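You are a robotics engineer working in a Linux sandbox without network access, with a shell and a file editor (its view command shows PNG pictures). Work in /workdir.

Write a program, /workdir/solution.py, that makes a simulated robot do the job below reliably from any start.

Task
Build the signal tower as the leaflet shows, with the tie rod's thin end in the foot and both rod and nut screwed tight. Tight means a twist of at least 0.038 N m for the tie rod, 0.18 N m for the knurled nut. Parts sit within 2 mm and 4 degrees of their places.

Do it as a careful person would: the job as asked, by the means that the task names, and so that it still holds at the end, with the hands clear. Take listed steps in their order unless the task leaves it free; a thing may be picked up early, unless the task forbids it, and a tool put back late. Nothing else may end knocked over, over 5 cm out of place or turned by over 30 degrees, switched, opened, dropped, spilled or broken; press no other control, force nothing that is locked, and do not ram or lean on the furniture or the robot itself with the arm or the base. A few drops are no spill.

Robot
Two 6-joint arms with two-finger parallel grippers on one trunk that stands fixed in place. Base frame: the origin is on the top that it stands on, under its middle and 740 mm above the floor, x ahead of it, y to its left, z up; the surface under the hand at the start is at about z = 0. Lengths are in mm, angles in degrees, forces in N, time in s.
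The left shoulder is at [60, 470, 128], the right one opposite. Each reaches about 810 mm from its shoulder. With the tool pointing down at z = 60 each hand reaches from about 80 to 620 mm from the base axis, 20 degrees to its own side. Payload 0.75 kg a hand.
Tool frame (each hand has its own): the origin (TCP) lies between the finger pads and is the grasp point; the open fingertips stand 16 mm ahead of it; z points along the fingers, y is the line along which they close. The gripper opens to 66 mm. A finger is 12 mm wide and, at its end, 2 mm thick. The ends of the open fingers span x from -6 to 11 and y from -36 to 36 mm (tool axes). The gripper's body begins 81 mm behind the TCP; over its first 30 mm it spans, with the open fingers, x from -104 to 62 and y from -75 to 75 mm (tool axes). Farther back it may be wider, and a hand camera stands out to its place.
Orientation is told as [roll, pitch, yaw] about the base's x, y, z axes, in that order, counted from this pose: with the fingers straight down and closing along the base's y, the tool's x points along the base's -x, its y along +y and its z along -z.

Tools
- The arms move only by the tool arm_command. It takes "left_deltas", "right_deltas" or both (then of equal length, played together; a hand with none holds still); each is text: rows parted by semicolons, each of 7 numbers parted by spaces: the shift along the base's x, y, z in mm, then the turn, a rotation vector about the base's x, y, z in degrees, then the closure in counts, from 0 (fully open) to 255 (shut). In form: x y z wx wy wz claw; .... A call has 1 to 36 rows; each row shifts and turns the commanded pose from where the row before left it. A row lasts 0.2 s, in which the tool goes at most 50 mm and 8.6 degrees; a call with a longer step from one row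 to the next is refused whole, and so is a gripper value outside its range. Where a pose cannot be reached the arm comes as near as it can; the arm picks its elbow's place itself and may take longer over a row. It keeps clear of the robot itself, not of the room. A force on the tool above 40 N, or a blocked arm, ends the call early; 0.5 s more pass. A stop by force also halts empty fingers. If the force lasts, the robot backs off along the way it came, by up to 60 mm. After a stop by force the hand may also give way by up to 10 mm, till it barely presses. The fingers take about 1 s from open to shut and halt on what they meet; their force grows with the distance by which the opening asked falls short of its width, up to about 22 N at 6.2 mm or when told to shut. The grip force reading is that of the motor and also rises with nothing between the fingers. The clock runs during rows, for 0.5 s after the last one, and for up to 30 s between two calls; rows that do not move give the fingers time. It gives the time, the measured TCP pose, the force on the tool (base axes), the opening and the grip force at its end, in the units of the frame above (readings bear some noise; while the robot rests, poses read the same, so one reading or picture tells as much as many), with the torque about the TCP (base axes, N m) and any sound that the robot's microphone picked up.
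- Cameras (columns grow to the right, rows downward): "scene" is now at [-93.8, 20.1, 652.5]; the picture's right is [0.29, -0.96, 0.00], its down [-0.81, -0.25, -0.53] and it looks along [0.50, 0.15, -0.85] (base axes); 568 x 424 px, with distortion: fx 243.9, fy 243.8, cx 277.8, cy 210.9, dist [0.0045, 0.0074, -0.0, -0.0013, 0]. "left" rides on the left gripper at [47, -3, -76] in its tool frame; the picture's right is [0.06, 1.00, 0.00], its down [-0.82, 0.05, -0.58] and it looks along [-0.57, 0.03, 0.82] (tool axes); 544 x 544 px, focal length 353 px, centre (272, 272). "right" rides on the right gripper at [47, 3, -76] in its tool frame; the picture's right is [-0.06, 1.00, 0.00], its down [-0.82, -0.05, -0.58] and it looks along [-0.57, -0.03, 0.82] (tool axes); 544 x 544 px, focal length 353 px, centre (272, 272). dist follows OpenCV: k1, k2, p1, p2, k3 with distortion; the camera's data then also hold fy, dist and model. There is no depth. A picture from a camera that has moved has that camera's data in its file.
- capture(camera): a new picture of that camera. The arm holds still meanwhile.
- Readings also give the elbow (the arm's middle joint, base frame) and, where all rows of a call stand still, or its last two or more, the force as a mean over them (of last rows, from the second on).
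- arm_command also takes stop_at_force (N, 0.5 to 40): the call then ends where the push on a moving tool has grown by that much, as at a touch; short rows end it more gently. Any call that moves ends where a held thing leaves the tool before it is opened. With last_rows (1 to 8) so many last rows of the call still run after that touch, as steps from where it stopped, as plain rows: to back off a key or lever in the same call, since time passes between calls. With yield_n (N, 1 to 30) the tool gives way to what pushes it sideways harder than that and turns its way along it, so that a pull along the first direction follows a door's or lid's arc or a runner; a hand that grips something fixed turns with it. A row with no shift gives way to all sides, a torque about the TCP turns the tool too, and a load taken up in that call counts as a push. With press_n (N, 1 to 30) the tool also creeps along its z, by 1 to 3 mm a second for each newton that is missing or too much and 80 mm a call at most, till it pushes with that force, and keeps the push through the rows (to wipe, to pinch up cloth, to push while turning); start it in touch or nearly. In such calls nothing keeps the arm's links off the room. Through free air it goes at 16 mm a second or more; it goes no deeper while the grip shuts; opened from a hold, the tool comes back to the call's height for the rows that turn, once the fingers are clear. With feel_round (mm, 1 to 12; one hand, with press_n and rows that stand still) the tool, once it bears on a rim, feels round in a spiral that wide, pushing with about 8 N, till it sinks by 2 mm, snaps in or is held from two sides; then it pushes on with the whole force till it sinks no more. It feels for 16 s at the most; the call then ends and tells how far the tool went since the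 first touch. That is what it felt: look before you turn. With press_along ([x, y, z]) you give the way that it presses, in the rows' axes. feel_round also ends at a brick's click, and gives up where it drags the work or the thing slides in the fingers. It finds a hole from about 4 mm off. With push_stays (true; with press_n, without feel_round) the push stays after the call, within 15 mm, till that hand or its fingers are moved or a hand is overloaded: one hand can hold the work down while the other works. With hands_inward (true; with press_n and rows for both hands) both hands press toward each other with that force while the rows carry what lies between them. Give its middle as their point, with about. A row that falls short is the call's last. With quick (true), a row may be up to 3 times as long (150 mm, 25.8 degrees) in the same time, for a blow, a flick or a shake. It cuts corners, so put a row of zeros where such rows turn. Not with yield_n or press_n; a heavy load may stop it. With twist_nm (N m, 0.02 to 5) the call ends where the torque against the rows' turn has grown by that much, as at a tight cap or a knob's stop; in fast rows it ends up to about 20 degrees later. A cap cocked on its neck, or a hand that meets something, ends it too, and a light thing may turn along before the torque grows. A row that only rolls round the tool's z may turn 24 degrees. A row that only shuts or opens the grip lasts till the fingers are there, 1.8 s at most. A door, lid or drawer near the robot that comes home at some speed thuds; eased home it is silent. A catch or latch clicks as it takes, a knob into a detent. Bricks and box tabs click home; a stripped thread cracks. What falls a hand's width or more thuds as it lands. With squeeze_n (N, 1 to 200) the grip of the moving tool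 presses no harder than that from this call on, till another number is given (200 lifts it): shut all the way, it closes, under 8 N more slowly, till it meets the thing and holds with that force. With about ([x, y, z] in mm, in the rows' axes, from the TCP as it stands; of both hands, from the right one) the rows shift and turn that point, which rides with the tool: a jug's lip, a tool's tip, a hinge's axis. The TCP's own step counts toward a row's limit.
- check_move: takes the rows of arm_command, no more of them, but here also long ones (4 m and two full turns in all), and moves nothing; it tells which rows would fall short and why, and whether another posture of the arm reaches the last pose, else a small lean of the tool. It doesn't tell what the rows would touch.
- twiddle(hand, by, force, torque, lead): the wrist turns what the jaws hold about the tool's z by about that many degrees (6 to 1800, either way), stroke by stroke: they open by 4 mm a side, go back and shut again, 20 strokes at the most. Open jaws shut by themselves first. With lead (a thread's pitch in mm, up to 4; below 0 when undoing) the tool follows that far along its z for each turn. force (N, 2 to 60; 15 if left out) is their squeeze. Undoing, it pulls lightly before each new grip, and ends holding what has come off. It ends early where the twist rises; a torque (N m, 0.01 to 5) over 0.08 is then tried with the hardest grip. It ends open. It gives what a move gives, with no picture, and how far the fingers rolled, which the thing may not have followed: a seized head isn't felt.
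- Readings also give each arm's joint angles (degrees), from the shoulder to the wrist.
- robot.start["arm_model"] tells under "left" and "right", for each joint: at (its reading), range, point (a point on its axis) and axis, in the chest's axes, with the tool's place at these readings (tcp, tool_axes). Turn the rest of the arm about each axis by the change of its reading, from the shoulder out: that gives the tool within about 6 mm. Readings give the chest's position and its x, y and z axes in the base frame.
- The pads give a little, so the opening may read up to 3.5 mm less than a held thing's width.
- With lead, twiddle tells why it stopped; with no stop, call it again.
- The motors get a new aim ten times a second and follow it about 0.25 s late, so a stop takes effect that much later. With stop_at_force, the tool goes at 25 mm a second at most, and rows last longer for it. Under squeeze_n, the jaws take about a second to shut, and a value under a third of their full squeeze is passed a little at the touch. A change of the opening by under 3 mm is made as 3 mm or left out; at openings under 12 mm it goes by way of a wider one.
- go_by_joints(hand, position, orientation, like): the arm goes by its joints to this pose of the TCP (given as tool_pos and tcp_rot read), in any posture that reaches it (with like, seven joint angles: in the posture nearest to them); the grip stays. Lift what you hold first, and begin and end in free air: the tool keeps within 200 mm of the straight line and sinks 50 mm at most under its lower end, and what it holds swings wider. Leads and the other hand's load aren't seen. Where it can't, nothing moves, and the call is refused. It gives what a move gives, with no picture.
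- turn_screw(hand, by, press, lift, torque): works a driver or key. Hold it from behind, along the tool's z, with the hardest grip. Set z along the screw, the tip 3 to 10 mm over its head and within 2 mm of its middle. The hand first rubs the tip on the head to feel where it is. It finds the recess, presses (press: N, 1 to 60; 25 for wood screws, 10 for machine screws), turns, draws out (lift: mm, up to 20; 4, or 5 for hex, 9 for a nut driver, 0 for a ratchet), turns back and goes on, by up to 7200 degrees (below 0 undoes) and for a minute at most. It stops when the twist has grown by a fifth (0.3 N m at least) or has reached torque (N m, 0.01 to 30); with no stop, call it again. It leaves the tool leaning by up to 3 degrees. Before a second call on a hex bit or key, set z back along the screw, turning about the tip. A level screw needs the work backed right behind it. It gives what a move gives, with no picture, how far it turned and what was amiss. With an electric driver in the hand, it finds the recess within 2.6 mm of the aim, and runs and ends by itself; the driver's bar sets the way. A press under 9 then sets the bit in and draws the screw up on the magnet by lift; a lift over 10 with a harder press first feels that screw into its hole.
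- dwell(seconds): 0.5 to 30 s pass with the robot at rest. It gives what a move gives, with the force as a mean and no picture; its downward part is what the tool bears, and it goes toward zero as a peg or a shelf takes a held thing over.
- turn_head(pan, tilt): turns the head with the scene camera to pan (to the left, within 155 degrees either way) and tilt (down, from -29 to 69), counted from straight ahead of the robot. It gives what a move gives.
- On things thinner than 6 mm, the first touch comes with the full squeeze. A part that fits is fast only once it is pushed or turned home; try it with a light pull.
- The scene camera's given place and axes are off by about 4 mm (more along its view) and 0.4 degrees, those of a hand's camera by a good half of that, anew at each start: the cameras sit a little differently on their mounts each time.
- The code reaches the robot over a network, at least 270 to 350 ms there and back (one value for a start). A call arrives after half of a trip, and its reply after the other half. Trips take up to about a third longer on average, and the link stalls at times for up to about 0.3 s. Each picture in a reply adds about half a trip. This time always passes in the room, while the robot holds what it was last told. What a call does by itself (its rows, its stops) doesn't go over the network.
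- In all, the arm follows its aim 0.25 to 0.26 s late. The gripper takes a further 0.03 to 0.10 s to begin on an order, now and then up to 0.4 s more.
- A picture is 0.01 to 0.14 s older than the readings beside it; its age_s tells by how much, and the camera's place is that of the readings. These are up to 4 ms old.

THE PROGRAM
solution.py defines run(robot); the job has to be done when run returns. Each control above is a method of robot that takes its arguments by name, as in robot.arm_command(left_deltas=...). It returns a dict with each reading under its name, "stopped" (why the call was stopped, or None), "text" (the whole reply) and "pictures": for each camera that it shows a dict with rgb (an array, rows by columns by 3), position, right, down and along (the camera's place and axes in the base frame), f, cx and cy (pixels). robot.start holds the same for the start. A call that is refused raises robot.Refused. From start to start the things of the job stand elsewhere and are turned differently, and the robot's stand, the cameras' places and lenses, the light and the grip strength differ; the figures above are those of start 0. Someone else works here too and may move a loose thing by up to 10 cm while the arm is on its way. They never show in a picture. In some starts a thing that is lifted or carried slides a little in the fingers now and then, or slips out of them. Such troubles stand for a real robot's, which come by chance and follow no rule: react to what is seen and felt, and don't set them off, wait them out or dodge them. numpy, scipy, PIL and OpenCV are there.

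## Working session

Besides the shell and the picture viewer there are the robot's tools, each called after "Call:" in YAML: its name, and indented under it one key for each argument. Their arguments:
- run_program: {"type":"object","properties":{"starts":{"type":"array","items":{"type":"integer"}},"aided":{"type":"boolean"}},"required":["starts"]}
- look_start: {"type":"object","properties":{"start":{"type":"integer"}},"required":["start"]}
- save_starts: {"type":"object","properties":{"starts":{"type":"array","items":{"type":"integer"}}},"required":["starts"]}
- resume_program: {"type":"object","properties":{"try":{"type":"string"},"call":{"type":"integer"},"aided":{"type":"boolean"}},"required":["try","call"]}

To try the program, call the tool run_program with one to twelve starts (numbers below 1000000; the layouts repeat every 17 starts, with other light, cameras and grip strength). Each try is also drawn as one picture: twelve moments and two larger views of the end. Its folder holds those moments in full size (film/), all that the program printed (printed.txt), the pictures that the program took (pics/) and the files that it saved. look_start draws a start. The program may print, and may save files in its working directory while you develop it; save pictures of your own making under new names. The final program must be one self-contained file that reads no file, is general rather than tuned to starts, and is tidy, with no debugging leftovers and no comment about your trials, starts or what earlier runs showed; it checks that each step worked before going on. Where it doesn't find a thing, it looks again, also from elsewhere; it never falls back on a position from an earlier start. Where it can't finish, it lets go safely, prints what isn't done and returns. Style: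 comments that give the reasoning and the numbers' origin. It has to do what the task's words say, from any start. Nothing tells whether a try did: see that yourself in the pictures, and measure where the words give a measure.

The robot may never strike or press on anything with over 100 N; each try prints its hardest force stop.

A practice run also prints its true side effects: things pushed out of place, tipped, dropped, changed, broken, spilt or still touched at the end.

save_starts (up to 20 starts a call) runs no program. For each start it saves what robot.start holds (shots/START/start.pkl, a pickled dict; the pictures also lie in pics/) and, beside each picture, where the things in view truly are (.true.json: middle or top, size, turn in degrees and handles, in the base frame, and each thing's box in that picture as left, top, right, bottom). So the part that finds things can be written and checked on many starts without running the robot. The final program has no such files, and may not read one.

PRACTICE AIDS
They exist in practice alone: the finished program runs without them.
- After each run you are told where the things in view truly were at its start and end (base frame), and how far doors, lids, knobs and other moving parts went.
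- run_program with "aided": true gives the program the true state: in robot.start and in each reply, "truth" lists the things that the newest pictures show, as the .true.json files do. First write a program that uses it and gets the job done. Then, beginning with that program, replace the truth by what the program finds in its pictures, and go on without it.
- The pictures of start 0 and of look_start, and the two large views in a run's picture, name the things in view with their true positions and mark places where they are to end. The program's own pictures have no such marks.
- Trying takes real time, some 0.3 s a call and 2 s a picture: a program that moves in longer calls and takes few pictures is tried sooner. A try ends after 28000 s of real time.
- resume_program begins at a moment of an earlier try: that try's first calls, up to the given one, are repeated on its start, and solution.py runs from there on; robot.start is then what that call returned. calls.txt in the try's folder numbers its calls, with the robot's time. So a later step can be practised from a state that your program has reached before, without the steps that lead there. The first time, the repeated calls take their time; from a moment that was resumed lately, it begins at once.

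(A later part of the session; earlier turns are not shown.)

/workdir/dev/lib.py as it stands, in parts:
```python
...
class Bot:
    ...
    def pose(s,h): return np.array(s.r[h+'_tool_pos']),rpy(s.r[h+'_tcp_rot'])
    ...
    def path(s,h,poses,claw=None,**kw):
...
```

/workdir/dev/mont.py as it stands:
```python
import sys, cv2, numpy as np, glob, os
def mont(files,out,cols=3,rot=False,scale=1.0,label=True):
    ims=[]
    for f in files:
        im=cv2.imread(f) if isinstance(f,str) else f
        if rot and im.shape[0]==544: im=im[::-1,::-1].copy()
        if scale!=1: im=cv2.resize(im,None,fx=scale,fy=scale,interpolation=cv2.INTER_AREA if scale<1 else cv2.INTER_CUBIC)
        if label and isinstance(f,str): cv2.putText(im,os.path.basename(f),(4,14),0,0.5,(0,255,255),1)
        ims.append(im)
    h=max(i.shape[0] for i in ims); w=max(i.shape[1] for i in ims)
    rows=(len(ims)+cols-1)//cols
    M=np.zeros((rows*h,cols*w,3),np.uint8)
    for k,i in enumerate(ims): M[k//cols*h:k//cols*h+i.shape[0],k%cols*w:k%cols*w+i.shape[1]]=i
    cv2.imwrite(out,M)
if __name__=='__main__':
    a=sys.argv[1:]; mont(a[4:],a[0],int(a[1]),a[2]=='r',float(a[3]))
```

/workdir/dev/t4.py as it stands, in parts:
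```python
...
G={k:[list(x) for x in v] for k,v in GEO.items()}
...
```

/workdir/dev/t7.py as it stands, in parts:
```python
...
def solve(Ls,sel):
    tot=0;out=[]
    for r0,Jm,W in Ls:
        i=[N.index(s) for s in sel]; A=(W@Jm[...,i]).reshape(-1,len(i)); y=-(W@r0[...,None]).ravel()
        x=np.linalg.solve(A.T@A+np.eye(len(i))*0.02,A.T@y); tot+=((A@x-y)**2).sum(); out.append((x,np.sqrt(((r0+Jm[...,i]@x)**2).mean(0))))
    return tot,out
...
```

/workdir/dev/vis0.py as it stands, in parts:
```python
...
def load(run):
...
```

View /tmp/p.png

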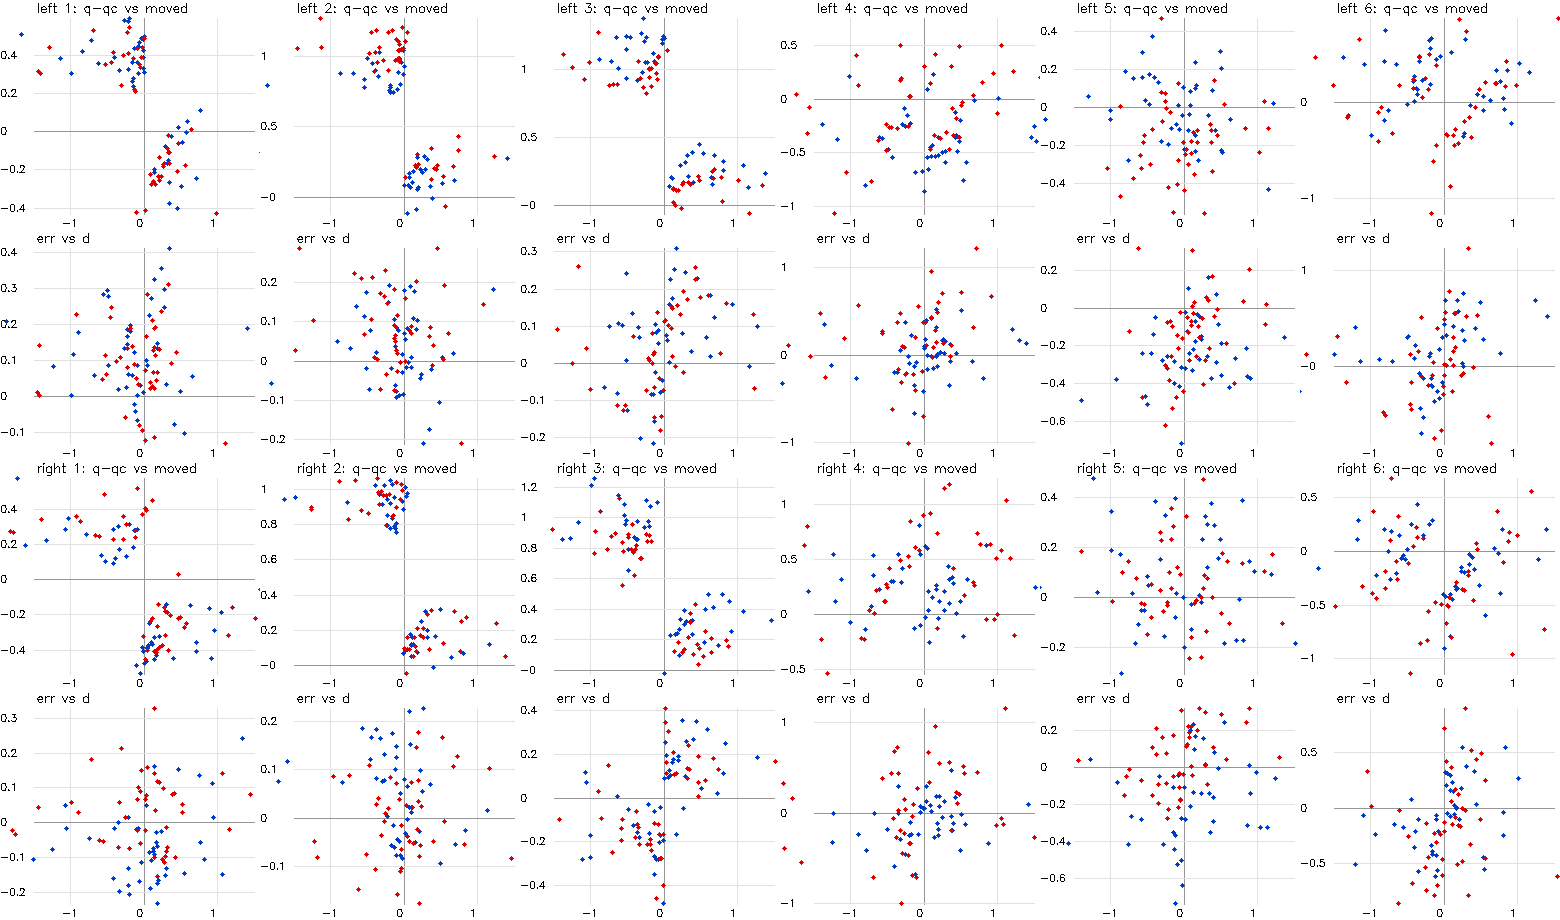

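```bash
cd /workdir; cat dev/t4.py | head -30; python3 - <<'E'
import pickle,json,glob,numpy as np
print(pickle.load(open('dev/G.pkl','rb')))
for s in range(17):
    T={t['name']:t for t in json.load(open(f'shots/{s}/pics/000_scene.true.json'))['things']}
    if 'signal tower leaflet' in T and 'tower kit board' in T:
        l=T['signal tower leaflet']; b=T['tower kit board']
        print(s,np.subtract(l['centre'],b['centre']),l['yaw'],l['size'],b['yaw'])
st=pickle.load(open('shots/3/start.pkl','rb'))
print({k:v for k,v in st.items() if k not in('pictures','text')})
print({k:v for k,v in st['pictures']['scene'].items() if k!='rgb'})
E
```

```text
from vis0 import *
from mont import mont
np.set_printoptions(precision=2,suppress=True,linewidth=200)
G={k:[list(x) for x in v] for k,v in GEO.items()}
G['board']=[[135,315,9],[140,320,8.5],[130,310,9]]
G['foot'][1]=[58,14]
data=[]
for run in ('runs/006_start1','runs/006_start13'):
    things,B,shots=load(run); P=pickle.load(open(run+'/poses.pkl','rb')); vs=[]
    for s,(p,C,fr) in zip(shots,P):
        v=View(s['pic']); v.p,v.C=p,C; vs.append(v)
    data.append((run,things,B,vs,[t[2].copy() for t in things]))
ix={};n=0
for k in G:
    for i in range(len(G[k])): ix[k,i]=n; n+=len(G[k][i])
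for d in data:
    for t in d[1]: ix[d[0],t[0]]=n; n+=2
for it,rng in enumerate([5,4,3,3,2.5,2,2,2]):
    BD=bodies(G); H=np.zeros((n,n)); g=np.zeros(n); st={}
    for run,things,B,vs,t0 in data:
        for v in vs:
            R=refine(v,things,B,G,BD,[rng]); X=R['X'][R['idx']]; O=R['O'][R['idx']]; I=[R['I'][i] for i in R['idx']]
            v.R=R
            D=np.stack([((v.proj(X+e*1e-3)-v.proj(X))*R['n']).sum(1)/1e-3 for e in np.eye(3)],1)
            A=np.zeros((len(X),n))
            for j,(k,i,name) in enumerate(I):
                o=ix[k,i]; st.setdefault((k,i),[]).append(R['r'][j])
                if k=='board': A[j,o+(abs(O[j,1])>0.5)]=D[j]@O[j]; A[j,o+2]=D[j,2]
                else: A[j,o]=D[j]@O[j]; A[j,o+1]=D[j,2]; A[j,ix[run,name]:ix[run,name]+2]=D[j,:2]
            w=R['w']; Jm=R['J']; Hi=np.linalg.inv(R['H']+np.eye(6)*.05); K=A.T@(Jm*w[:,None])
{'foot': [[np.float64(57.823619272661205), np.float64(1.985930186551614)], [np.float64(57.842463163217325), np.float64(14.58352901018958)], [np.float64(25.165783429274985), np.float64(54.108026986043434)], [np.float64(21.192060036334112), np.float64(52.78358209785749)], [np.float64(21.18433864488952), np.float64(52.78521029316347)], [np.float64(21.071391335470224), np.float64(47.63871186741426)], [np.float64(2.7943846314254026), np.float64(46.72264510445432)], [np.float64(2.8053565093808857), np.float64(46.730864546975546)], [np.float64(24.99037726582071), np.float64(33.09427911414225)]], 'tier': [[np.float64(25.053501653268516), np.float64(32.999966269154605)], [np.float64(21.030877621037398), np.float64(31.823076749650298)], [np.float64(16.944357505504342), np.float64(27.48707197536575)], [np.float64(7.106030488961548), np.float64(26.99945578026923)], [np.float64(4.19357204663837), np.float64(26.63500887474519)],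 [np.float64(25.040713993884914), np.float64(5.9891599403052345)]], 'cover': [[np.float64(21.02013453131254), np.float64(19.00987246777024)], [np.float64(25.112047260540475), np.float64(14.994533845522227)], [np.float64(24.97047354662225), np.float64(5.717328767741659)], [np.float64(3.879537976250883), np.float64(19.132781121566776)]], 'nut': [[np.float64(12.799960356273315), np.float64(15.710662580126211)], [np.float64(3.427903641285018), np.float64(16.090566450586063)]], 'board': [[np.float64(134.03142308786914), np.float64(314.0498387367894), np.float64(8.780292168601393)], [np.float64(139.73590710463114), np.float64(319.74032576001684), np.float64(6.778454910137495)], [np.float64(128.83546519592275), np.float64(308.8177614003713), np.float64(8.963726571154929)]]}
0 [267.  -3. 120.] -90.0 [420.0, 193.0, 265.0] -90.0
1 [271.   6. 120.] -90.0 [420.0, 193.0, 265.0] -90.0
2 [265.   0. 120.] -90.0 [420.0, 193.0, 265.0] -90.0
3 [267.   1. 120.] -91.0 [420.0, 193.0, 265.0] -90.0
5 [265.   0. 120.] -90.0 [420.0, 193.0, 265.0] -90.0
6 [265.   2. 120.] -89.0 [420.0, 193.0, 265.0] -90.0
7 [269. -19. 120.] -90.0 [420.0, 193.0, 265.0] -90.0
8 [265.   0. 120.] -90.0 [420.0, 193.0, 265.0] -90.0
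9 [265.  18. 120.] -91.0 [420.0, 193.0, 265.0] -90.0
10 [263. -51. 120.] -90.0 [420.0, 193.0, 265.0] -90.0
11 [257.   0. 120.] -90.0 [420.0, 193.0, 265.0] -90.0
12 [273. -12. 120.] -90.0 [420.0, 193.0, 265.0] -90.0
13 [262.   7. 120.] -91.0 [420.0, 193.0, 265.0] -90.0
15 [265.   0. 120.] -90.0 [420.0, 193.0, 265.0] -90.0
16 [261.  -1. 120.] -90.0 [420.0, 193.0, 265.0] -90.0
{'stopped': None, 'time_s': 0.0, 'left_tool_pos': [394.6, 471.3, 201.8], 'left_tcp_rot': [-0.1, 1.1, -0.1], 'left_wrist_force': [0.0, -0.6, -0.9], 'left_moment': [-0.01, 0.0, -0.02], 'left_finger_gap': 65.9, 'left_gripper_force': 0.1, 'left_joint angles': [-0.3, -3.7, 0.0, 99.4, 0.1, 85.5, -0.4], 'left_elbow': [100.0, 470.0, 431.0], 'right_tool_pos': [293.1, -299.0, 326.3], 'right_tcp_rot': [-0.6, 0.8, 0.1], 'right_wrist_force': [-0.1, 0.1, 0.2], 'right_moment': [0.01, -0.02, 0.02], 'right_finger_gap': 65.9, 'right_gripper_force': 0.0, 'right_joint angles': [36.3, -9.9, 0.0, 82.0, 0.0, 108.9, 36.1], 'right_elbow': [65.9, -466.0, 434.1], 'chest position': [-0.0, -0.0, 128.1], 'chest axes': [[1.0, -0.0004, 0.0], [0.0004, 1.0, 0.0], [0.0, 0.0, 1.0]], 'head pan, tilt': [-7.8, 64.1], 'arm_model': {'left': {'at': [-0.28, -3.71, 0.0, 99.39, 0.07, 85.51, -0.44], 'range': [[-175.0, 175.0], [-104.0, 70.0], [0.0, 0.0], [2.0, 178.0], [-175.0, 175.0], [-105.0, 126.0], [-175.0, 175.0]], 'point': [[60.0, 470.0, -48.0], [60.0, 470.0, 0.0], [60.0, 470.0, 0.0], [100.0, 470.2, 303.3], [299.0, 471.2, 283.5], [398.5, 471.6, 273.6], [396.4, 471.5, 168.8]], 'axis': [[0.0, 0.0, -1.0], [-0.0049, 1.0, 0.0], [0.0, 0.0, 0.0], [-0.0049, 1.0, 0.0], [-0.9951, -0.0048, 0.099], [-0.005, 1.0, -0.0012], [0.0208, 0.0013, 0.9998]], 'slides': [False, False, False, False, False, False, False], 'tcp': [394.5, 471.4, 73.9], 'tool_axes': [[-0.9998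, 0.002, 0.02], [0.002, 1.0, -0.0014], [-0.02, -0.0013, -0.9998]]}, 'right': {'at': [36.3, -9.85, 0.0, 81.96, 0.0, 108.91, 36.12], 'range': [[-175.0, 175.0], [-104.0, 70.0], [0.0, 0.0], [2.0, 178.0], [-175.0, 175.0], [-105.0, 126.0], [-175.0, 175.0]], 'point': [[60.0, -470.0, -48.0], [60.0, -470.0, 0.0], [60.0, -470.0, 0.0], [65.9, -465.7, 305.8], [219.3, -353.0, 367.2], [296.0, -296.6, 398.0], [294.5, -297.7, 293.2]], 'axis': [[0.0, 0.0, 1.0], [-0.592, 0.8059, 0.0], [0.0, 0.0, 0.0], [-0.592, 0.8059, 0.0], [0.767, 0.5634, 0.3072], [-0.592, 0.8059, 0.0], [-0.0143, -0.0105, -0.9998]], 'slides': [False, False, False, False, False, False, False], 'tcp': [293.2, -298.7, 198.3], 'tool_axes': [[-0.9999, -0.0022, 0.0135], [-0.0023, 0.9999, -0.0105], [-0.0135, -0.0105, -0.9999]]}}}
{'position': array([-98.2,  -8.5, 645.9]), 'right': array([-0.1359, -0.9907,  0.    ]), 'down': array([-0.8913,  0.1223, -0.4366]), 'along': array([ 0.4326, -0.0593, -0.8996]), 'f': 234.6, 'cx': 277.8, 'cy': 210.9, 'fy': 234.6, 'dist': array([ 0.0045,  0.0074, -0.    , -0.0013,  0.    ]), 'model': 'radial', 'age_s': 0.04}
```

```bash
mkdir -p /workdir/src; cd /workdir; cat > src/10_base.py <<'E'
"""Build the signal tower: tie rod, buzzer, five lamp tiers, cover and knurled nut.

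The arms read several degrees off and the fits are a fraction of a millimetre, so the program
first calibrates each arm against the kit's board with its hand camera, then finds every part by
fitting its known outline to the pictures, and looks again before each grasp and each fit.

Lengths are in mm, angles in degrees. Poses are 4 x 4 matrices in the base frame.
"""
import copy

import cv2
import numpy as np
from scipy.optimize import linear_sum_assignment
from scipy.spatial.transform import Rotation

X, Y, Z = np.eye(3)


class Failed(Exception):
    """A step did not work; the text tells which."""


# ---------------------------------------------------------------------------------- geometry

def norm(v):
    return np.linalg.norm(v, axis=-1)


def unit(v):
    return v / np.maximum(norm(v), 1e-12)[..., None]


def wrap(degrees):
    return (degrees + 180) % 360 - 180


def angle(a, b):
    return np.degrees(np.arccos(np.clip((unit(a) * unit(b)).sum(-1), -1, 1)))


def turn(axis, degrees):
    """Poses that turn about the x, y or z axis (0, 1, 2); degrees may be an array."""
    a = np.radians(degrees)
    i, j = (axis + 1) % 3, (axis + 2) % 3
    T = np.tile(np.eye(4), np.shape(a) + (1, 1))
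    T[..., i, i] = T[..., j, j] = np.cos(a)
    T[..., j, i] = np.sin(a)
    T[..., i, j] = -np.sin(a)
    return T


def shift(p):
    T = np.tile(np.eye(4), np.shape(p)[:-1] + (1, 1))
    T[..., :3, 3] = p
    return T


def twist(v):
    """Poses from six numbers each: a shift and a rotation vector."""
    v = np.asarray(v, float)
    T = shift(v[..., :3])
    T[..., :3, :3] = Rotation.from_rotvec(v[..., 3:], degrees=True).as_matrix()
    return T


def untwist(T):
    return np.concatenate([T[..., :3, 3], Rotation.from_matrix(T[..., :3, :3]).as_rotvec(degrees=True)], -1)


def apply(T, points):
    return points @ np.swapaxes(T[..., :3, :3], -1, -2) + T[..., None, :3, 3]


def origin(T):
    return T[..., :3, 3]


def axis_of(T):
    return T[..., :3, 2]


def along(point, direction):
    """A pose at the point with its z along the direction, turned no more than that takes."""
    w = np.cross(Z, direction)
    w = unit(w) if norm(w) > 1e-9 else X
    return twist(np.r_[point, w * angle(Z, direction)])


def between(A, B, steps):
    """The poses on the straight way from A to B, both included."""
    t = np.linspace(0, 1, steps + 1)[:, None]
    way = A @ twist(t * untwist(inv(A) @ B))
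    return way


def jacobian(function, x):
    """The function's value at x and its derivatives, by finite differences."""
    value = function(x)
    return value, np.stack([(function(x + d * 1e-3) - value) / 1e-3 for d in np.eye(len(x))], -1)


inv = np.linalg.inv
E
cat > src/20_arm.py <<'E'


# ---------------------------------------------------------------------------------- the arms

# Links and joint ranges are those of robot.start["arm_model"].
SHOULDER = np.array([60.0, 470.0, 128.0])
UPPER_ARM = np.array([59.55, 0.0, 300.0])
FOREARM, HAND = 300.0, 199.7
JOINT_MIN = np.array([-175, -104, 2, -175, -105, -175])
JOINT_MAX = np.array([175, 70, 178, 175, 126, 175])
POINTING_DOWN = turn(1, 180)                    # the pose from which orientations are counted

# What is unknown about an arm, with its expected size: six joint offsets, the shift and lean of
# its base (which also take up the scene camera's error) and the seat of its camera.
ARM_SPREAD = np.array([1.5, 1.5, 1.5, 3, 3, 3, 9, 9, 3, .3, .3, 2, 2, 2, .25, .25, .25])
PICTURE_SPREAD = np.array([.35, .35, .35, .06, .06, .06])     # what that model leaves unexplained


def chain(q):
    """Elbow, wrist and tool poses for joint angles q, seen from the shoulder."""
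    elbow = turn(2, q[..., 0]) @ turn(1, q[..., 1]) @ shift(UPPER_ARM) @ turn(1, q[..., 2])
    wrist = elbow @ shift(Z * FOREARM) @ turn(2, q[..., 3]) @ turn(1, q[..., 4])
    return elbow, wrist, wrist @ turn(2, q[..., 5]) @ shift(Z * HAND)


def solve_chain(T):
    """Joint angles for tool poses seen from the shoulder; NaN out of reach.

    Elbow up and wrist bent one way only: between two such postures the joints can move straight
    without passing the wrist's singularity.
    """
    w = origin(T) - axis_of(T) * HAND
    out, upper = np.hypot(w[..., 0], w[..., 1]), norm(UPPER_ARM)
    c = (norm(w) ** 2 - upper ** 2 - FOREARM ** 2) / (2 * upper * FOREARM)
    bend = np.arccos(np.where(np.abs(c) <= 1, c, np.nan))
    crank = np.arctan2(UPPER_ARM[0], UPPER_ARM[2])
    lean = np.arctan2(out, w[..., 2]) - np.arctan2(FOREARM * np.sin(bend), upper + FOREARM * c)
    q1, q2, q3 = np.degrees([np.arctan2(w[..., 1], w[..., 0]), lean - crank, bend + crank])
    W = turn(1, -q2 - q3) @ turn(2, -q1) @ T
    q4, q5, q6 = np.degrees([np.arctan2(W[..., 1, 2], W[..., 0, 2]), np.arccos(np.clip(W[..., 2, 2], -1, 1)),
                             np.arctan2(W[..., 2, 1], -W[..., 2, 0])])
    return np.stack([q1, q2, q3, q4, q5, q6], -1)


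def sag_and_friction(q):
    """How far the joints rest from their command, and the half width of their dead band.

    Both grow with gravity's torque (N m, from the link masses of this kind of arm); the factors
    are fitted to the difference between commanded and read angles.
    """
    elbow, wrist, tool = chain(q)
    masses = [(0.8, origin(elbow) * 0.65), (0.73, origin(elbow) + axis_of(elbow) * 186),
              (0.71, origin(wrist) + axis_of(wrist) * 92)]

    def torque(pivot, about, carried):
        return sum(9.81e-3 * m * (np.cross(p - pivot, -Z) * about).sum(-1) for m, p in carried)

    shoulder_t = torque(0, elbow[..., :3, 1], masses)
    elbow_t = torque(origin(elbow), elbow[..., :3, 1], masses[1:])
    roll_t = torque(origin(wrist), axis_of(elbow), masses[2:])
    one = np.ones_like(roll_t)
    sag = np.stack([0 * one, 0.18 * shoulder_t, 0.17 * elbow_t, 1.2 * roll_t, 0 * one, 0 * one], -1)
    band = np.stack([0.32 * one, 0.14 + 0.08 * np.abs(shoulder_t), 0.11 * elbow_t, 0.12 * one, 0.05 * one, 0.2 * one], -1)
    return sag, band


class Arm:
    """One arm: where its readings put the tool, and where the tool truly is."""

    def __init__(self, name):
        self.name = name
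        self.side = 1 if name == "left" else -1
        self.nominal_base = shift(SHOULDER * [1, self.side, 1])
        # The hand camera's seat (columns: right, down, along) as its pictures' data give it.
        right, ahead = unit(np.array([[0.06 * self.side, 0.9982, 0], [-0.5738, 0.0345 * self.side, 0.8183]]))
        self.nominal_seat = shift([47.1, -2.85 * self.side, -76.4])
        self.nominal_seat[:3, :3] = np.c_[right, unit(np.cross(ahead, right)), unit(ahead - right * (ahead @ right))]
        self.errors = np.zeros(len(ARM_SPREAD))
        self.covariance = np.diag(ARM_SPREAD ** 2)
        self.sightings = []
        self.q = self.command = self.gap = None
        self.claw = 0

    def base(self, errors):
        return self.nominal_base @ twist(np.r_[errors[6:11], 0])

    def links(self, q):
        return [self.base(self.errors) @ T for T in chain(q + self.errors[:6])]

    def tool(self, q=None):
        return self.links(self.q if q is None else q)[2]

    def seat(self, errors=None):
        return self.nominal_seat @ twist((self.errors if errors is None else errors)[11:])

    def camera(self, q, errors):
        return self.base(errors) @ chain(q + errors[:6])[2] @ self.seat(errors)

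    def joints(self, T):
        """The readings at which the tool truly stands at T."""
        return wrap(solve_chain(inv(self.base(self.errors)) @ T) - self.errors[:6])

    def read_joints(self, T):
        """The joint angles behind a pose as the robot reports it."""
        return solve_chain(inv(self.nominal_base) @ T)

    def expect_camera(self, q):
        """The camera's pose at q and that pose's covariance, in the camera's axes."""
        T = self.camera(q, self.errors)
        _, J = jacobian(lambda e: untwist(inv(T) @ self.camera(q, e)), self.errors)
        return T, J @ self.covariance @ J.T + np.diag(PICTURE_SPREAD ** 2)

    def learn(self, q, seen, information):
        """Add a picture whose camera pose was measured, and refit the errors to all of them."""
        information = np.linalg.solve(np.eye(6) + information * PICTURE_SPREAD ** 2, information)
        values, vectors = np.linalg.eigh((information + information.T) / 2)
        self.sightings.append((q, inv(seen), (vectors * np.sqrt(np.maximum(values, 0))).T))
        qs, back, roots = map(np.array, zip(*self.sightings))
        for _ in range(4):
            r, J = jacobian(lambda e: (roots @ untwist(back @ self.camera(qs, e))[..., None])[..., 0], self.errors)
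            H, g = np.diag(ARM_SPREAD ** -2), self.errors / ARM_SPREAD ** 2
            # A picture that disagrees with the rest by more than chance (6 degrees of freedom) counts less.
            left = r - J @ np.linalg.solve(H + np.einsum("nij,nik->jk", J, J), g + np.einsum("nij,ni->j", J, r))
            weight = 1 / (1 + (left ** 2).sum(1) / 12)
            H = H + np.einsum("n,nij,nik->jk", weight, J, J)
            self.errors = self.errors - np.linalg.solve(H, g + np.einsum("n,nij,ni->j", weight, J, r))
        self.covariance = inv(H)
E
cat > src/30_view.py <<'E'


# ---------------------------------------------------------------------------------- pictures

class View:
    """A picture with its camera's pose (columns: right, down, along)."""

    def __init__(self, picture):
        self.rgb = picture["rgb"]
        self.focal = np.array([picture["f"], picture.get("fy", picture["f"])])
        self.centre = np.array([picture["cx"], picture["cy"]]) - 0.5
        if "dist" in picture:
            K = np.array([[self.focal[0], 0, self.centre[0]], [0, self.focal[1], self.centre[1]], [0, 0, 1]])
            self.rgb = cv2.undistort(self.rgb, K, np.array(picture["dist"], float))
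        u, _, vt = np.linalg.svd(np.array([picture[k] for k in ("right", "down", "along")], float).T)
        self.pose = shift(np.array(picture["position"], float))
        self.pose[:3, :3] = u @ vt
        # The root evens out the contrast of edges in light and dark places.
        self.image = cv2.GaussianBlur(np.sqrt(self.rgb.astype(np.float32) / 255), (0, 0), 0.8)
        self.free = np.ones(self.rgb.shape[:2], np.uint8)

    def project(self, points, pose=None):
        """Pixels of the points; those behind the camera land far outside the picture."""
        c = apply(inv(self.pose if pose is None else pose), points)
        return np.where(c[..., 2:] > 15, c[..., :2] / np.maximum(c[..., 2:], 15) * self.focal + self.centre, -1e4)

    def on_plane(self, pixels, height):
        rays = np.c_[(pixels - self.centre) / self.focal, np.ones(len(pixels))] @ self.pose[:3, :3].T
        eye = origin(self.pose)
        return eye + rays * ((height - eye[2]) / np.minimum(rays[:, 2], -1e-3))[:, None]

    def index(self, pixels):
        height, width = self.free.shape
        i = np.clip(np.round(pixels), 0, [width - 1, height - 1]).astype(int)
        return i[..., 1], i[..., 0]

    def sees(self, pixels):
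        inside = ((pixels > 4) & (pixels < np.array(self.free.shape[::-1]) - 5)).all(-1)
        return inside & (self.free[self.index(pixels)] > 0)

    def hide(self, points):
        """Leave out what lies behind the convex hull of the points."""
        pixels = self.project(points)
        pixels = pixels[pixels[:, 0] > -1e4]
        if len(pixels) > 2:
            cv2.fillConvexPoly(self.free, cv2.convexHull(np.round(pixels).astype(np.int32)), 0)

    def warmth(self):
        """Red against blue: low on the board's blue mat, higher on all that borders it."""
        rgb = cv2.GaussianBlur(self.rgb.astype(np.float32), (0, 0), 1.5)
        return (rgb[..., 0] - rgb[..., 2]) / (rgb[..., 0] + rgb[..., 2] + 30)

    def snap(self, points, tangents, reach, line=False):
        """Look for an edge (or a thin bright line) across each point, up to reach pixels off.

        Returns which points are in sight, which found one, and their pixels and normals.
        """
        pixels = self.project(points)
        ahead = unit(self.project(points + 0.1 * tangents) - pixels)
        normals = ahead[:, ::-1] * [1, -1]
        t = np.arange(-reach - 2, reach + 2.01, 0.5)
        samples = pixels[:, None] + t[:, None] * normals[:, None]
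        profile = sum(cv2.remap(self.image, (samples + k * ahead[:, None]).astype(np.float32), None, cv2.INTER_CUBIC,
                                borderMode=cv2.BORDER_REPLICATE) for k in (-1, 0, 1)) / 3
        if line:
            light = profile.sum(2)
            curve = light[:, 4:-4]
            strength = (curve - np.maximum(light[:, :-8], light[:, 8:])) * 0.75
        else:
            curve = strength = norm(profile[:, 5:-3] - profile[:, 3:-5])
        t = t[4:-4]
        peaks = np.zeros_like(curve)
        peaks[:, 1:-1] = np.where((curve[:, 1:-1] >= curve[:, :-2]) & (curve[:, 1:-1] > curve[:, 2:]), strength[:, 1:-1], 0)
        # Of the clear peaks the nearest wins; 0.012 is about three times the pictures' grain.
        k = np.clip((np.clip(peaks, 0, 0.05) ** 0.7 * np.exp(-(t / reach) ** 2)).argmax(1), 1, len(t) - 2)
        rows = np.arange(len(k))
        a, b, c = curve[rows, k - 1], curve[rows, k], curve[rows, k + 1]
        off = t[k] + 0.5 * np.clip((a - c) / (2 * (a - 2 * b + c) - 1e-9), -1, 1)
        seen = self.sees(pixels)
        return seen, seen & (peaks[rows, k] > 0.012), pixels + normals * off[:, None], normals


def descend(distances, x, prior, scale, rounds=3):
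    """Robust Gauss-Newton on pixel distances, with prior as the information about x = 0.

    Returns x, the distances left and the information that they hold.
    """
    for _ in range(rounds):
        r, J = jacobian(distances, x)
        weight = 1 / (1 + (r / scale) ** 2) ** 2
        H = J.T @ (J * weight[:, None])
        x = x - np.linalg.solve(H + prior, J.T @ (weight * r) + prior @ x)
    return x, distances(x), H


class Shape:
    """A turned part: its section as (radius, height) corners, the circular edges that show well,
    and the cylinders (radius, from, to) whose outline shows. Heights count from its underside."""

    def __init__(self, section, rings, walls):
        self.section = np.array(section, float)
        self.rings, self.walls = rings, walls
        self.radius, self.height = self.section.max(0)
        solid = np.zeros((int(self.height * 4) + 18, int(self.radius * 4) + 10), np.uint8)     # 0.25 mm cells
        cv2.fillPoly(solid, [np.round((self.section + [0, 2]) * 4).astype(np.int32)], 1)
        self.solid = cv2.erode(solid, np.ones((5, 5), np.uint8)) > 0

    def middle(self, pose):
        return origin(pose) + axis_of(pose) * self.height / 2

    def hull(self, pose, margin=0.0):
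        a = np.arange(24) * np.pi / 12
        ring = np.c_[np.cos(a), np.sin(a), 0 * a] * (self.radius + margin)
        return apply(pose, np.r_[ring - margin * Z, ring + (self.height + margin) * Z])

    def edges(self, pose, view, spacing=4.0):
        """Points about spacing pixels apart on the edges that the view can see, with their tangents."""
        eye = apply(inv(pose), origin(view.pose)[None])[0]
        step = spacing * norm(eye - Z * self.height / 2) / view.focal[0]
        points, tangents = [], []
        for r, z in self.rings:
            a = np.linspace(0, 2 * np.pi, int(np.clip(2 * np.pi * r / step, 10, 100)), endpoint=False)
            points.append(np.c_[r * np.cos(a), r * np.sin(a), z + 0 * a])
            tangents.append(np.c_[-np.sin(a), np.cos(a), 0 * a])
        out = np.hypot(eye[0], eye[1])
        for r, low, high in self.walls:
            if out > 1.3 * r:
                z = np.linspace(low, high, int(np.clip((high - low) * out / norm(eye) / step, 1, 60)) + 2)[1:-1]
                for a in np.arctan2(eye[1], eye[0]) + np.arccos(r / out) * np.array([-1, 1]):
                    points.append(np.c_[r * np.cos(a) + 0 * z, r * np.sin(a) + 0 * z, z])
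                    tangents.append(np.tile(Z, (len(z), 1)))
        points, tangents = np.vstack(points), np.vstack(tangents)
        rays = points[:, None] + unit(eye - points)[:, None] * np.r_[1:8:0.7, 8:2 * self.radius + 10:2.5][:, None]
        r = np.minimum(np.hypot(rays[..., 0], rays[..., 1]) * 4 + 0.5, self.solid.shape[1] - 1).astype(int)
        z = np.clip((rays[..., 2] + 2) * 4 + 0.5, 0, self.solid.shape[0] - 1).astype(int)
        visible = ~self.solid[z, r].any(1)
        return apply(pose, points[visible]), tangents[visible] @ pose[:3, :3].T


def fit_shape(shape, pose, views, spread, reaches=(6, 3, 2)):
    """Move a shape until its edges lie on those in the views.

    spread tells how far off the pose may be: mm along its x, y and z, then degrees of lean.
    Returns the pose, the share of its visible edges that the pictures bear out, and the covariance.
    """
    pivot = pose @ shift(Z * shape.height / 2)
    prior = np.diag(np.r_[spread[:3], spread[3], spread[3]] ** -2.0)

    def moved(x):
        return pivot @ twist(np.r_[x, 0]) @ shift(-Z * shape.height / 2)

    x = np.zeros(5)
    for reach in reaches:
        matches, in_sight = [], 0
        for view in views:
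            points, tangents = shape.edges(moved(x), view)
            if len(points):
                seen, found, pixels, normals = view.snap(points, tangents, reach)
                matches.append((view, apply(inv(moved(x)), points[found]), pixels[found], normals[found]))
                in_sight += seen.sum()
        if sum(len(m[1]) for m in matches) < 12:
            return pose, 0.0, inv(prior)

        def distances(x):
            return np.concatenate([((v.project(apply(moved(x), p)) - at) * n).sum(1) for v, p, at, n in matches])

        x, r, H = descend(distances, x, prior, max(reach / 3, 0.6))
    return moved(x), (np.abs(r) < 0.8).sum() / in_sight, inv(H + prior)
E
cat > src/35_kit.py <<'E'


# ---------------------------------------------------------------------------------- the kit

# All sizes of the kit are measured in hand-camera pictures taken from many sides.
BOARD_TOP = 9.0
BOARD_HALF = np.array([140.0, 320.0])           # the wood; its short side runs along the board's x
MAT_HALF = np.array([134.0, 314.05])            # the blue mat on it
LINE_HALF = np.array([128.85, 308.8])           # the thin white line on the mat

FOOT = Shape([(0, 0), (57.8, 0), (57.8, 14.6), (14, 17.6), (14, 33), (25, 33), (25.1, 54), (22, 54), (21.2, 52.8),
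              (21.1, 47.6), (3, 47), (3, 35), (0, 35)],
             [(57.82, 2), (57.84, 14.6), (25.15, 54.1), (21.2, 52.8), (21.07, 47.64), (2.8, 46.7), (25, 33.1)],
             [(25.05, 34, 53)])


def rectangle(half, height, step):
    """Points round a rectangle, and the outward normal at each."""
    points, normals = [], []
    for k in (0, 1):
        t = np.arange(-half[1 - k] + step, half[1 - k] - step / 2, step)
        for out in np.eye(3)[k] * np.array([[-1], [1]]):
            points.append(out * half[k] + t[:, None] * np.eye(3)[1 - k] + Z * height)
            normals.append(np.tile(out, (len(t), 1)))
    return np.vstack(points), np.vstack(normals)


def foot_rim():
    """Points round the foot's base, and the normal that leads off the mat."""
    a = np.arange(30) * np.pi / 15
    out = np.c_[np.cos(a), np.sin(a), 0 * a]
    return out * FOOT.radius + Z * 7, -out


def border_score(view, warmth, poses, points, normals, width):
    """How well the mat ends at the points, for each of several camera poses."""
    on, off = (view.project(points + k * width * normals, poses) for k in (-1, 1))
    step = np.clip(warmth[view.index(off)] - warmth[view.index(on)], -0.12, 0.12) / 0.12
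    return ((step - 0.3) * (view.sees(on) & view.sees(off))).sum(-1)


def find_board(view):
    """The poses of the board and of the foot on it in a scene picture, good to a few millimetres."""
    warmth = view.warmth()

    def search(pose, points, normals, spans, width):
        grid = np.meshgrid(*[np.arange(-span, span + 1e-6, step) for span, step in spans])
        poses = pose @ shift(np.stack([grid[0].ravel(), grid[1].ravel(), 0 * grid[0].ravel()], 1)) @ turn(2, grid[2].ravel())
        scores = border_score(view, warmth, inv(poses) @ view.pose, points, normals, width)
        return poses[scores.argmax()], scores.max() / len(points)

    border = rectangle(MAT_HALF, BOARD_TOP, 25)
    board, _ = search(shift([280, 0, 0]), *border, [(200, 20), (240, 20), (24, 4)], 20)
    board, _ = search(board, *border, [(24, 4), (24, 4), (4, 1)], 10)
    board, board_score = search(board, *rectangle(MAT_HALF, BOARD_TOP, 8), [(4, 1), (4, 1), (1, 0.2)], 3)
    foot, _ = search(board @ shift(Z * BOARD_TOP), *foot_rim(), [(84, 6), (264, 6), (0, 1)], 12)
    foot, foot_score = search(foot, *foot_rim(), [(8, 1), (8, 1), (0, 1)], 5)
    return board, foot, min(board_score, foot_score)


def register(view, covariance, board, foot, rng):
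    """Measure a hand camera's pose from the board's lines and, if given, the foot.

    view.pose and covariance tell what to expect. Returns the pose and its information matrix, or
    None where the picture shows too little of them.
    """
    expected, prior = view.pose, inv(covariance * 4)
    mat, outward = rectangle(MAT_HALF, BOARD_TOP - 0.2, 6)
    mat, outward = apply(board, mat), outward @ board[:3, :3].T
    line, line_outward = rectangle(LINE_HALF, BOARD_TOP, 6)
    line, line_outward = apply(board, line), line_outward @ board[:3, :3].T

    # Far off, the mat's colour leads the way: draw poses, keep the best and draw closer round them.
    x, spread = np.zeros(6), covariance * 2
    doubt = np.sqrt(np.trace(covariance[3:, 3:])) * 4.5 + np.sqrt(np.trace(covariance[:3, :3]))      # mm on the board
    warmth = view.warmth()
    points, normals = mat[::2], outward[::2]
    if foot is not None:
        points, normals = np.r_[points, apply(foot, foot_rim()[0])], np.r_[normals, foot_rim()[1] @ foot[:3, :3].T]
    for width in (w for w in (24, 16, 10, 6, 4, 3) if w < 1.5 * doubt):
        draws = rng.multivariate_normal(x, spread, 1000)
        scores = border_score(view, warmth, expected @ twist(draws), points, normals, width)
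        best = draws[np.argsort(np.einsum("ni,ij,nj->n", draws, prior, draws) - scores)[:40]]
        x, spread = best.mean(0), 1.5 * np.cov(best.T) + 0.03 * spread

    trial = copy.copy(view)
    for reach in (4, 3, 2, 2):
        trial.pose = expected @ twist(x)
        groups = [(mat, np.cross(Z, outward), False), (line, np.cross(Z, line_outward), True)]
        if foot is not None:
            groups.append((*FOOT.edges(foot, trial, 6), False))
        matches = [(p, *trial.snap(p, t, reach, is_line)) for p, t, is_line in groups]
        points, seen, found, pixels, normals = (np.concatenate(m) for m in zip(*matches))
        if found.sum() < 40:
            return None
        points, pixels, normals = points[found], pixels[found], normals[found]
        x, r, H = descend(lambda x: ((view.project(points, expected @ twist(x)) - pixels) * normals).sum(1),
                          x, prior, max(reach / 4, 0.5))
    good = (np.abs(r) < 0.7).sum()
    if good < 40 or good < 0.55 * seen.sum():
        return None
    return expected @ twist(x), H
E
cat > dev/build.sh <<'E'
#!/bin/bash
cd /workdir; cat src/[0-9]*.py > dev/tower.py
E
chmod +x dev/build.sh; dev/build.sh
cat > dev/c1.py <<'E'
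import sys,pickle,time; sys.path.insert(0,'/workdir/dev')
from tower import *
import vis0
np.set_printoptions(precision=2,suppress=True,linewidth=200)
for run in ('runs/006_start1','runs/006_start13'):
    things,B,shots=vis0.load(run); P=pickle.load(open(run+'/poses2.pkl','rb'))
    L=pickle.load(open(run+'/log.pkl','rb')); sc=[e[2]['pictures']['scene'] for e in L if e[0]=='capture' and e[1]['camera']=='scene'][0]
    t=time.time(); bd,ft,s=find_board(View(sc)); print(B,untwist(bd),untwist(ft),s,time.time()-t)
    W=bd@inv(shift([*B,0])); foot=W@shift(things[0][2])
    arms={h:Arm(h) for h in('left','right')}; rng=np.random.default_rng(0)
    for s,(p,C,fr,H) in zip(shots,P):
        a=arms[s['h']]; v=View(s['pic']); v.free=vis0.View(s['pic']).free.astype('u1')
        q=a.read_joints(v.pose@inv(a.nominal_seat)); v.pose,cov=a.expect_camera(q)
        Tt=shift(p); Tt[:3,:3]=C.T; Tt=W@Tt
        t=time.time(); r=register(v,cov,bd,foot,rng)
        print(s['h'],'%.2f'%fr,'pred',untwist(inv(Tt)@v.pose),'sd',np.sqrt(np.diag(cov))[[0,3]],'reg',None if r is None else untwist(inv(Tt)@r[0]),'%.2f'%(time.time()-t))
        if r: a.learn(q,*r)
    for a in arms.values(): print(a.errors,np.sqrt(np.diag(a.covariance)))
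E
python3 dev/c1.py | awk 'NR<=14 || (NR>27 && NR<=38) || (NR>52&&NR<=66) || (NR>82&&NR<92) || NR>108'
```

```text
[210.  20.] [204.07  24.     0.     0.     0.    -0.2 ] [161.05  19.15   9.     0.     0.    -0.2 ] 0.12238372 0.23847055435180664
left 0.80 pred [ 5.7   5.2   3.36  1.72 -0.7   4.27] sd [13.3   2.96] reg [-0.03 -0.07 -0.03 -0.01  0.   -0.01] 0.23
left 0.90 pred [ 1.   -1.58  0.78 -0.2  -0.38  0.21] sd [3.4  0.23] reg [ 0.08 -0.29  0.11 -0.05 -0.01 -0.01] 0.19
left 0.87 pred [-0.18 -1.04  0.05  0.17  0.03 -0.03] sd [1.02 0.18] reg [ 0.18 -0.23  0.01 -0.04 -0.04 -0.02] 0.09
left 0.93 pred [-1.44  0.6   0.04  0.14 -0.05 -0.07] sd [1.47 0.3 ] reg [-0.31 -1.62 -0.22  0.1   0.08 -0.01] 0.13
left 0.84 pred [ 0.45 -0.63 -0.35  0.13  0.   -0.03] sd [0.7  0.14] reg [ 0.04 -0.17  0.01 -0.02 -0.01  0.02] 0.06
left 0.76 pred [-0.33 -0.19  0.26  0.02  0.02  0.02] sd [0.54 0.08] reg [-0.09  0.15  0.06  0.02  0.02  0.02] 0.02
left 0.96 pred [-0.72 -1.27 -0.6   0.12 -0.07  0.06] sd [0.77 0.17] reg [-0.69 -0.34 -0.01 -0.05  0.11  0.  ] 0.06
left 0.94 pred [ 0.19 -0.75 -0.27 -0.02  0.08  0.01] sd [0.59 0.1 ] reg [-0.12 -0.16  0.01 -0.03  0.01  0.01] 0.02
left 0.77 pred [-1.23  0.27  0.68  0.16  0.44 -0.04] sd [0.51 0.09] reg [-1.18  0.49  0.72  0.12  0.34 -0.02] 0.03
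left 0.39 pred [-14.83  -6.39   3.17   0.93  -1.69 -10.14] sd [0.5 0.1] reg None 0.01
left 0.90 pred [ 0.12 -0.31 -0.04 -0.01  0.03  0.01] sd [0.45 0.08] reg [-0.04 -0.16  0.09 -0.04 -0.    0.01] 0.03
left 0.87 pred [-0.02 -0.25 -0.06 -0.01  0.02  0.01] sd [0.52 0.09] reg [-0.21  0.16 -0.02  0.03  0.03 -0.  ] 0.03
left 0.90 pred [-0.46 -0.28  0.13  0.02  0.06 -0.  ] sd [0.45 0.08] reg [-0.24 -0.22 -0.05 -0.05  0.04  0.02] 0.02
right 0.91 pred [ 2.86  5.55 -3.34 -0.15  0.17  0.02] sd [17.98  3.61] reg [ 0.62 -0.03 -0.24 -0.   -0.09 -0.  ] 0.24
right 0.93 pred [ 1.65  0.53 -0.51  0.07  0.07  0.06] sd [2.27 0.36] reg [ 0.03 -0.15 -0.04 -0.03 -0.01  0.02] 0.13
right 0.88 pred [-1.2  -3.6  -0.8  -0.07  0.05 -0.2 ] sd [2.59 0.39] reg [-0.08 -0.19  0.06 -0.04  0.01  0.  ] 0.13
right 0.88 pred [ 0.89  0.02 -0.19  0.01 -0.16  0.17] sd [0.99 0.13] reg [ 0.25 -0.    0.06  0.   -0.03  0.02] 0.09
right 0.91 pred [ 0.41 -0.29  0.18 -0.04 -0.07  0.02] sd [0.97 0.16] reg [ 0.37  0.22  0.07  0.03 -0.07  0.02] 0.10
right 0.93 pred [ 0.01 -0.06  0.01  0.   -0.   -0.01] sd [0.47 0.09] reg [-0.03  0.03 -0.05 -0.    0.   -0.  ] 0.02
right 0.93 pred [-0.05 -0.37 -0.2  -0.06 -0.   -0.04] sd [0.52 0.09] reg [-0.04 -0.21  0.1  -0.04  0.01 -0.02] 0.03
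right 0.78 pred [-0.02 -0.29 -0.09 -0.04  0.04  0.02] sd [0.59 0.11] reg [-0.05 -0.1  -0.   -0.02  0.02  0.01] 0.02
right 0.86 pred [-0.19 -0.29  0.12 -0.04 -0.01 -0.03] sd [0.47 0.08] reg [-0.02 -0.28  0.08 -0.06 -0.01 -0.02] 0.02
right 0.93 pred [ 0.57  0.09  0.22  0.03 -0.13  0.04] sd [0.65 0.12] reg [ 0.38  0.22  0.29  0.03 -0.08  0.02] 0.02
right 0.86 pred [ 0.63 -0.09 -0.18 -0.   -0.08  0.05] sd [0.5  0.08] reg [ 0.41 -0.01 -0.05  0.01 -0.06  0.03] 0.02
right 0.86 pred [ 0.66 -0.16 -0.21  0.05 -0.13  0.04] sd [0.4  0.07] reg [ 0.51  0.21 -0.01  0.03 -0.07  0.02] 0.02
[ 0.62  0.08  0.22 -2.47  1.47 -2.22  0.88  5.93 -0.19 -0.2  -0.17  1.59 -0.92  0.68 -0.22  0.2   0.1 ] [0.05 0.09 0.06 0.04 0.04 0.25 0.46 0.23 0.5  0.08 0.05 0.25 0.19 0.38 0.02 0.14 0.2 ]
[-0.16 -0.12  0.18  0.   -0.07 -0.11 -6.32  5.61 -1.21  0.02  0.1   1.14 -0.25  2.36  0.07 -0.11 -0.09] [0.04 0.08 0.06 0.03 0.03 0.25 0.37 0.21 0.44 0.06 0.04 0.24 0.16 0.31 0.02 0.14 0.2 ]
[310.  70.] [308.   76.    0.    0.    0.    0.2] [264.02  68.85   9.     0.     0.     0.2 ] 0.06772838 0.15887165069580078
left 0.91 pred [13.11 -0.33 -0.59  2.25 -2.69  3.99] sd [13.83  2.85] reg [-0.11 -0.13  0.05 -0.02  0.03  0.  ] 0.25
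left 0.82 pred [ 0.68  0.58 -1.94  0.22 -0.21  0.08] sd [3.46 0.79] reg [ 0.56  0.91 -1.97  0.26 -0.16 -0.08] 0.14
left 0.89 pred [ 0.06 -0.22  0.38 -0.04  0.02  0.  ] sd [0.59 0.12] reg [-0.18 -0.11  0.07 -0.03  0.05  0.01] 0.02
left 0.73 pred [-1.1   2.34  1.94  0.1  -0.08 -0.05] sd [1.95 0.26] reg [ 0.29 -0.33 -0.27 -0.04 -0.04 -0.06] 0.11
left 0.79 pred [ 0.6  -0.75  0.2  -0.05 -0.1  -0.02] sd [1.12 0.14] reg [ 0.67  0.12  0.04  0.03 -0.14 -0.03] 0.08
left 0.85 pred [ 0.67 -0.19  0.27 -0.02 -0.14 -0.01] sd [0.58 0.09] reg [ 0.55 -0.07  0.03 -0.01 -0.08 -0.02] 0.02
left 0.90 pred [ 0.15 -0.05  0.02 -0.02 -0.02 -0.01] sd [0.54 0.08] reg [ 0.08 -0.19  0.07 -0.03 -0.02  0.  ] 0.02
left 0.89 pred [ 0.58 -0.27 -0.18 -0.02 -0.08  0.04] sd [0.68 0.08] reg [ 0.37 -0.5  -0.01 -0.09 -0.06 -0.03] 0.02
left 0.94 pred [ 0.62  0.06  0.19 -0.01 -0.11  0.01] sd [0.47 0.08] reg [ 0.27 -0.04  0.02 -0.03 -0.06  0.03] 0.02
left 0.41 pred [-7.07 -5.31 -2.6  -0.47  0.96 -0.57] sd [0.58 0.09] reg [-7.13 -5.44 -2.54 -0.48  0.98 -0.54] 0.02
right 0.87 pred [18.03  1.3  -1.22 -1.47 -3.17  4.4 ] sd [16.45  2.56] reg [13.38  2.77  3.27 -1.57  0.88  0.34] 0.21
right 0.75 pred [ -5.02 -12.59  -5.14  -0.     0.32   0.69] sd [7.02 2.47] reg None 0.20
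right 0.88 pred [11.48 -7.05 -1.11 -0.6   0.3   0.49] sd [11.33  1.72] reg [ 0.15 -0.33  0.07 -0.06 -0.03  0.04] 0.21
right 0.66 pred [-1.59 -0.13  0.31  0.12  0.24  0.02] sd [2.4  0.23] reg None 0.11
right 0.89 pred [ 0.16 -0.09  0.44 -0.07 -0.08 -0.03] sd [2.07 0.2 ] reg [ 0.11 -0.1  -0.16 -0.02 -0.02  0.  ] 0.12
right 0.90 pred [-2.6   2.16  1.76  0.03  0.03  0.13] sd [3.03 0.36] reg [ 0.02 -0.05 -0.1  -0.01 -0.    0.01] 0.14
right 0.27 pred [12.16 -3.88  7.67 -0.54 -2.   -1.21] sd [0.83 0.15] reg None 0.08
right 0.89 pred [-0.39 -0.24  1.26 -0.08 -0.2   0.04] sd [1.02 0.15] reg [ 0.49  0.1   0.11  0.01 -0.09  0.03] 0.08
right 0.84 pred [-0.02 -0.08 -0.17  0.03  0.04  0.02] sd [0.57 0.1 ] reg [-0.08 -0.   -0.09 -0.    0.02 -0.01] 0.02
[ 0.94 -0.02 -0.04 -2.45 -0.18 -2.93 -4.88  7.15 -1.01 -0.21  0.01  0.93  0.56 -2.18 -0.04  0.03 -0.02] [0.05 0.1  0.06 0.03 0.04 0.25 0.38 0.25 0.44 0.07 0.05 0.24 0.15 0.31 0.02 0.14 0.2 ]
[ 0.94  0.6  -0.69 -2.2   0.2  -2.52 -2.19  7.41 -1.95 -0.19 -0.21  1.6   0.27 -0.22  0.11 -0.01 -0.05] [0.04 0.1  0.05 0.03 0.03 0.25 0.38 0.26 0.44 0.07 0.05 0.24 0.15 0.29 0.02 0.14 0.2 ]
```

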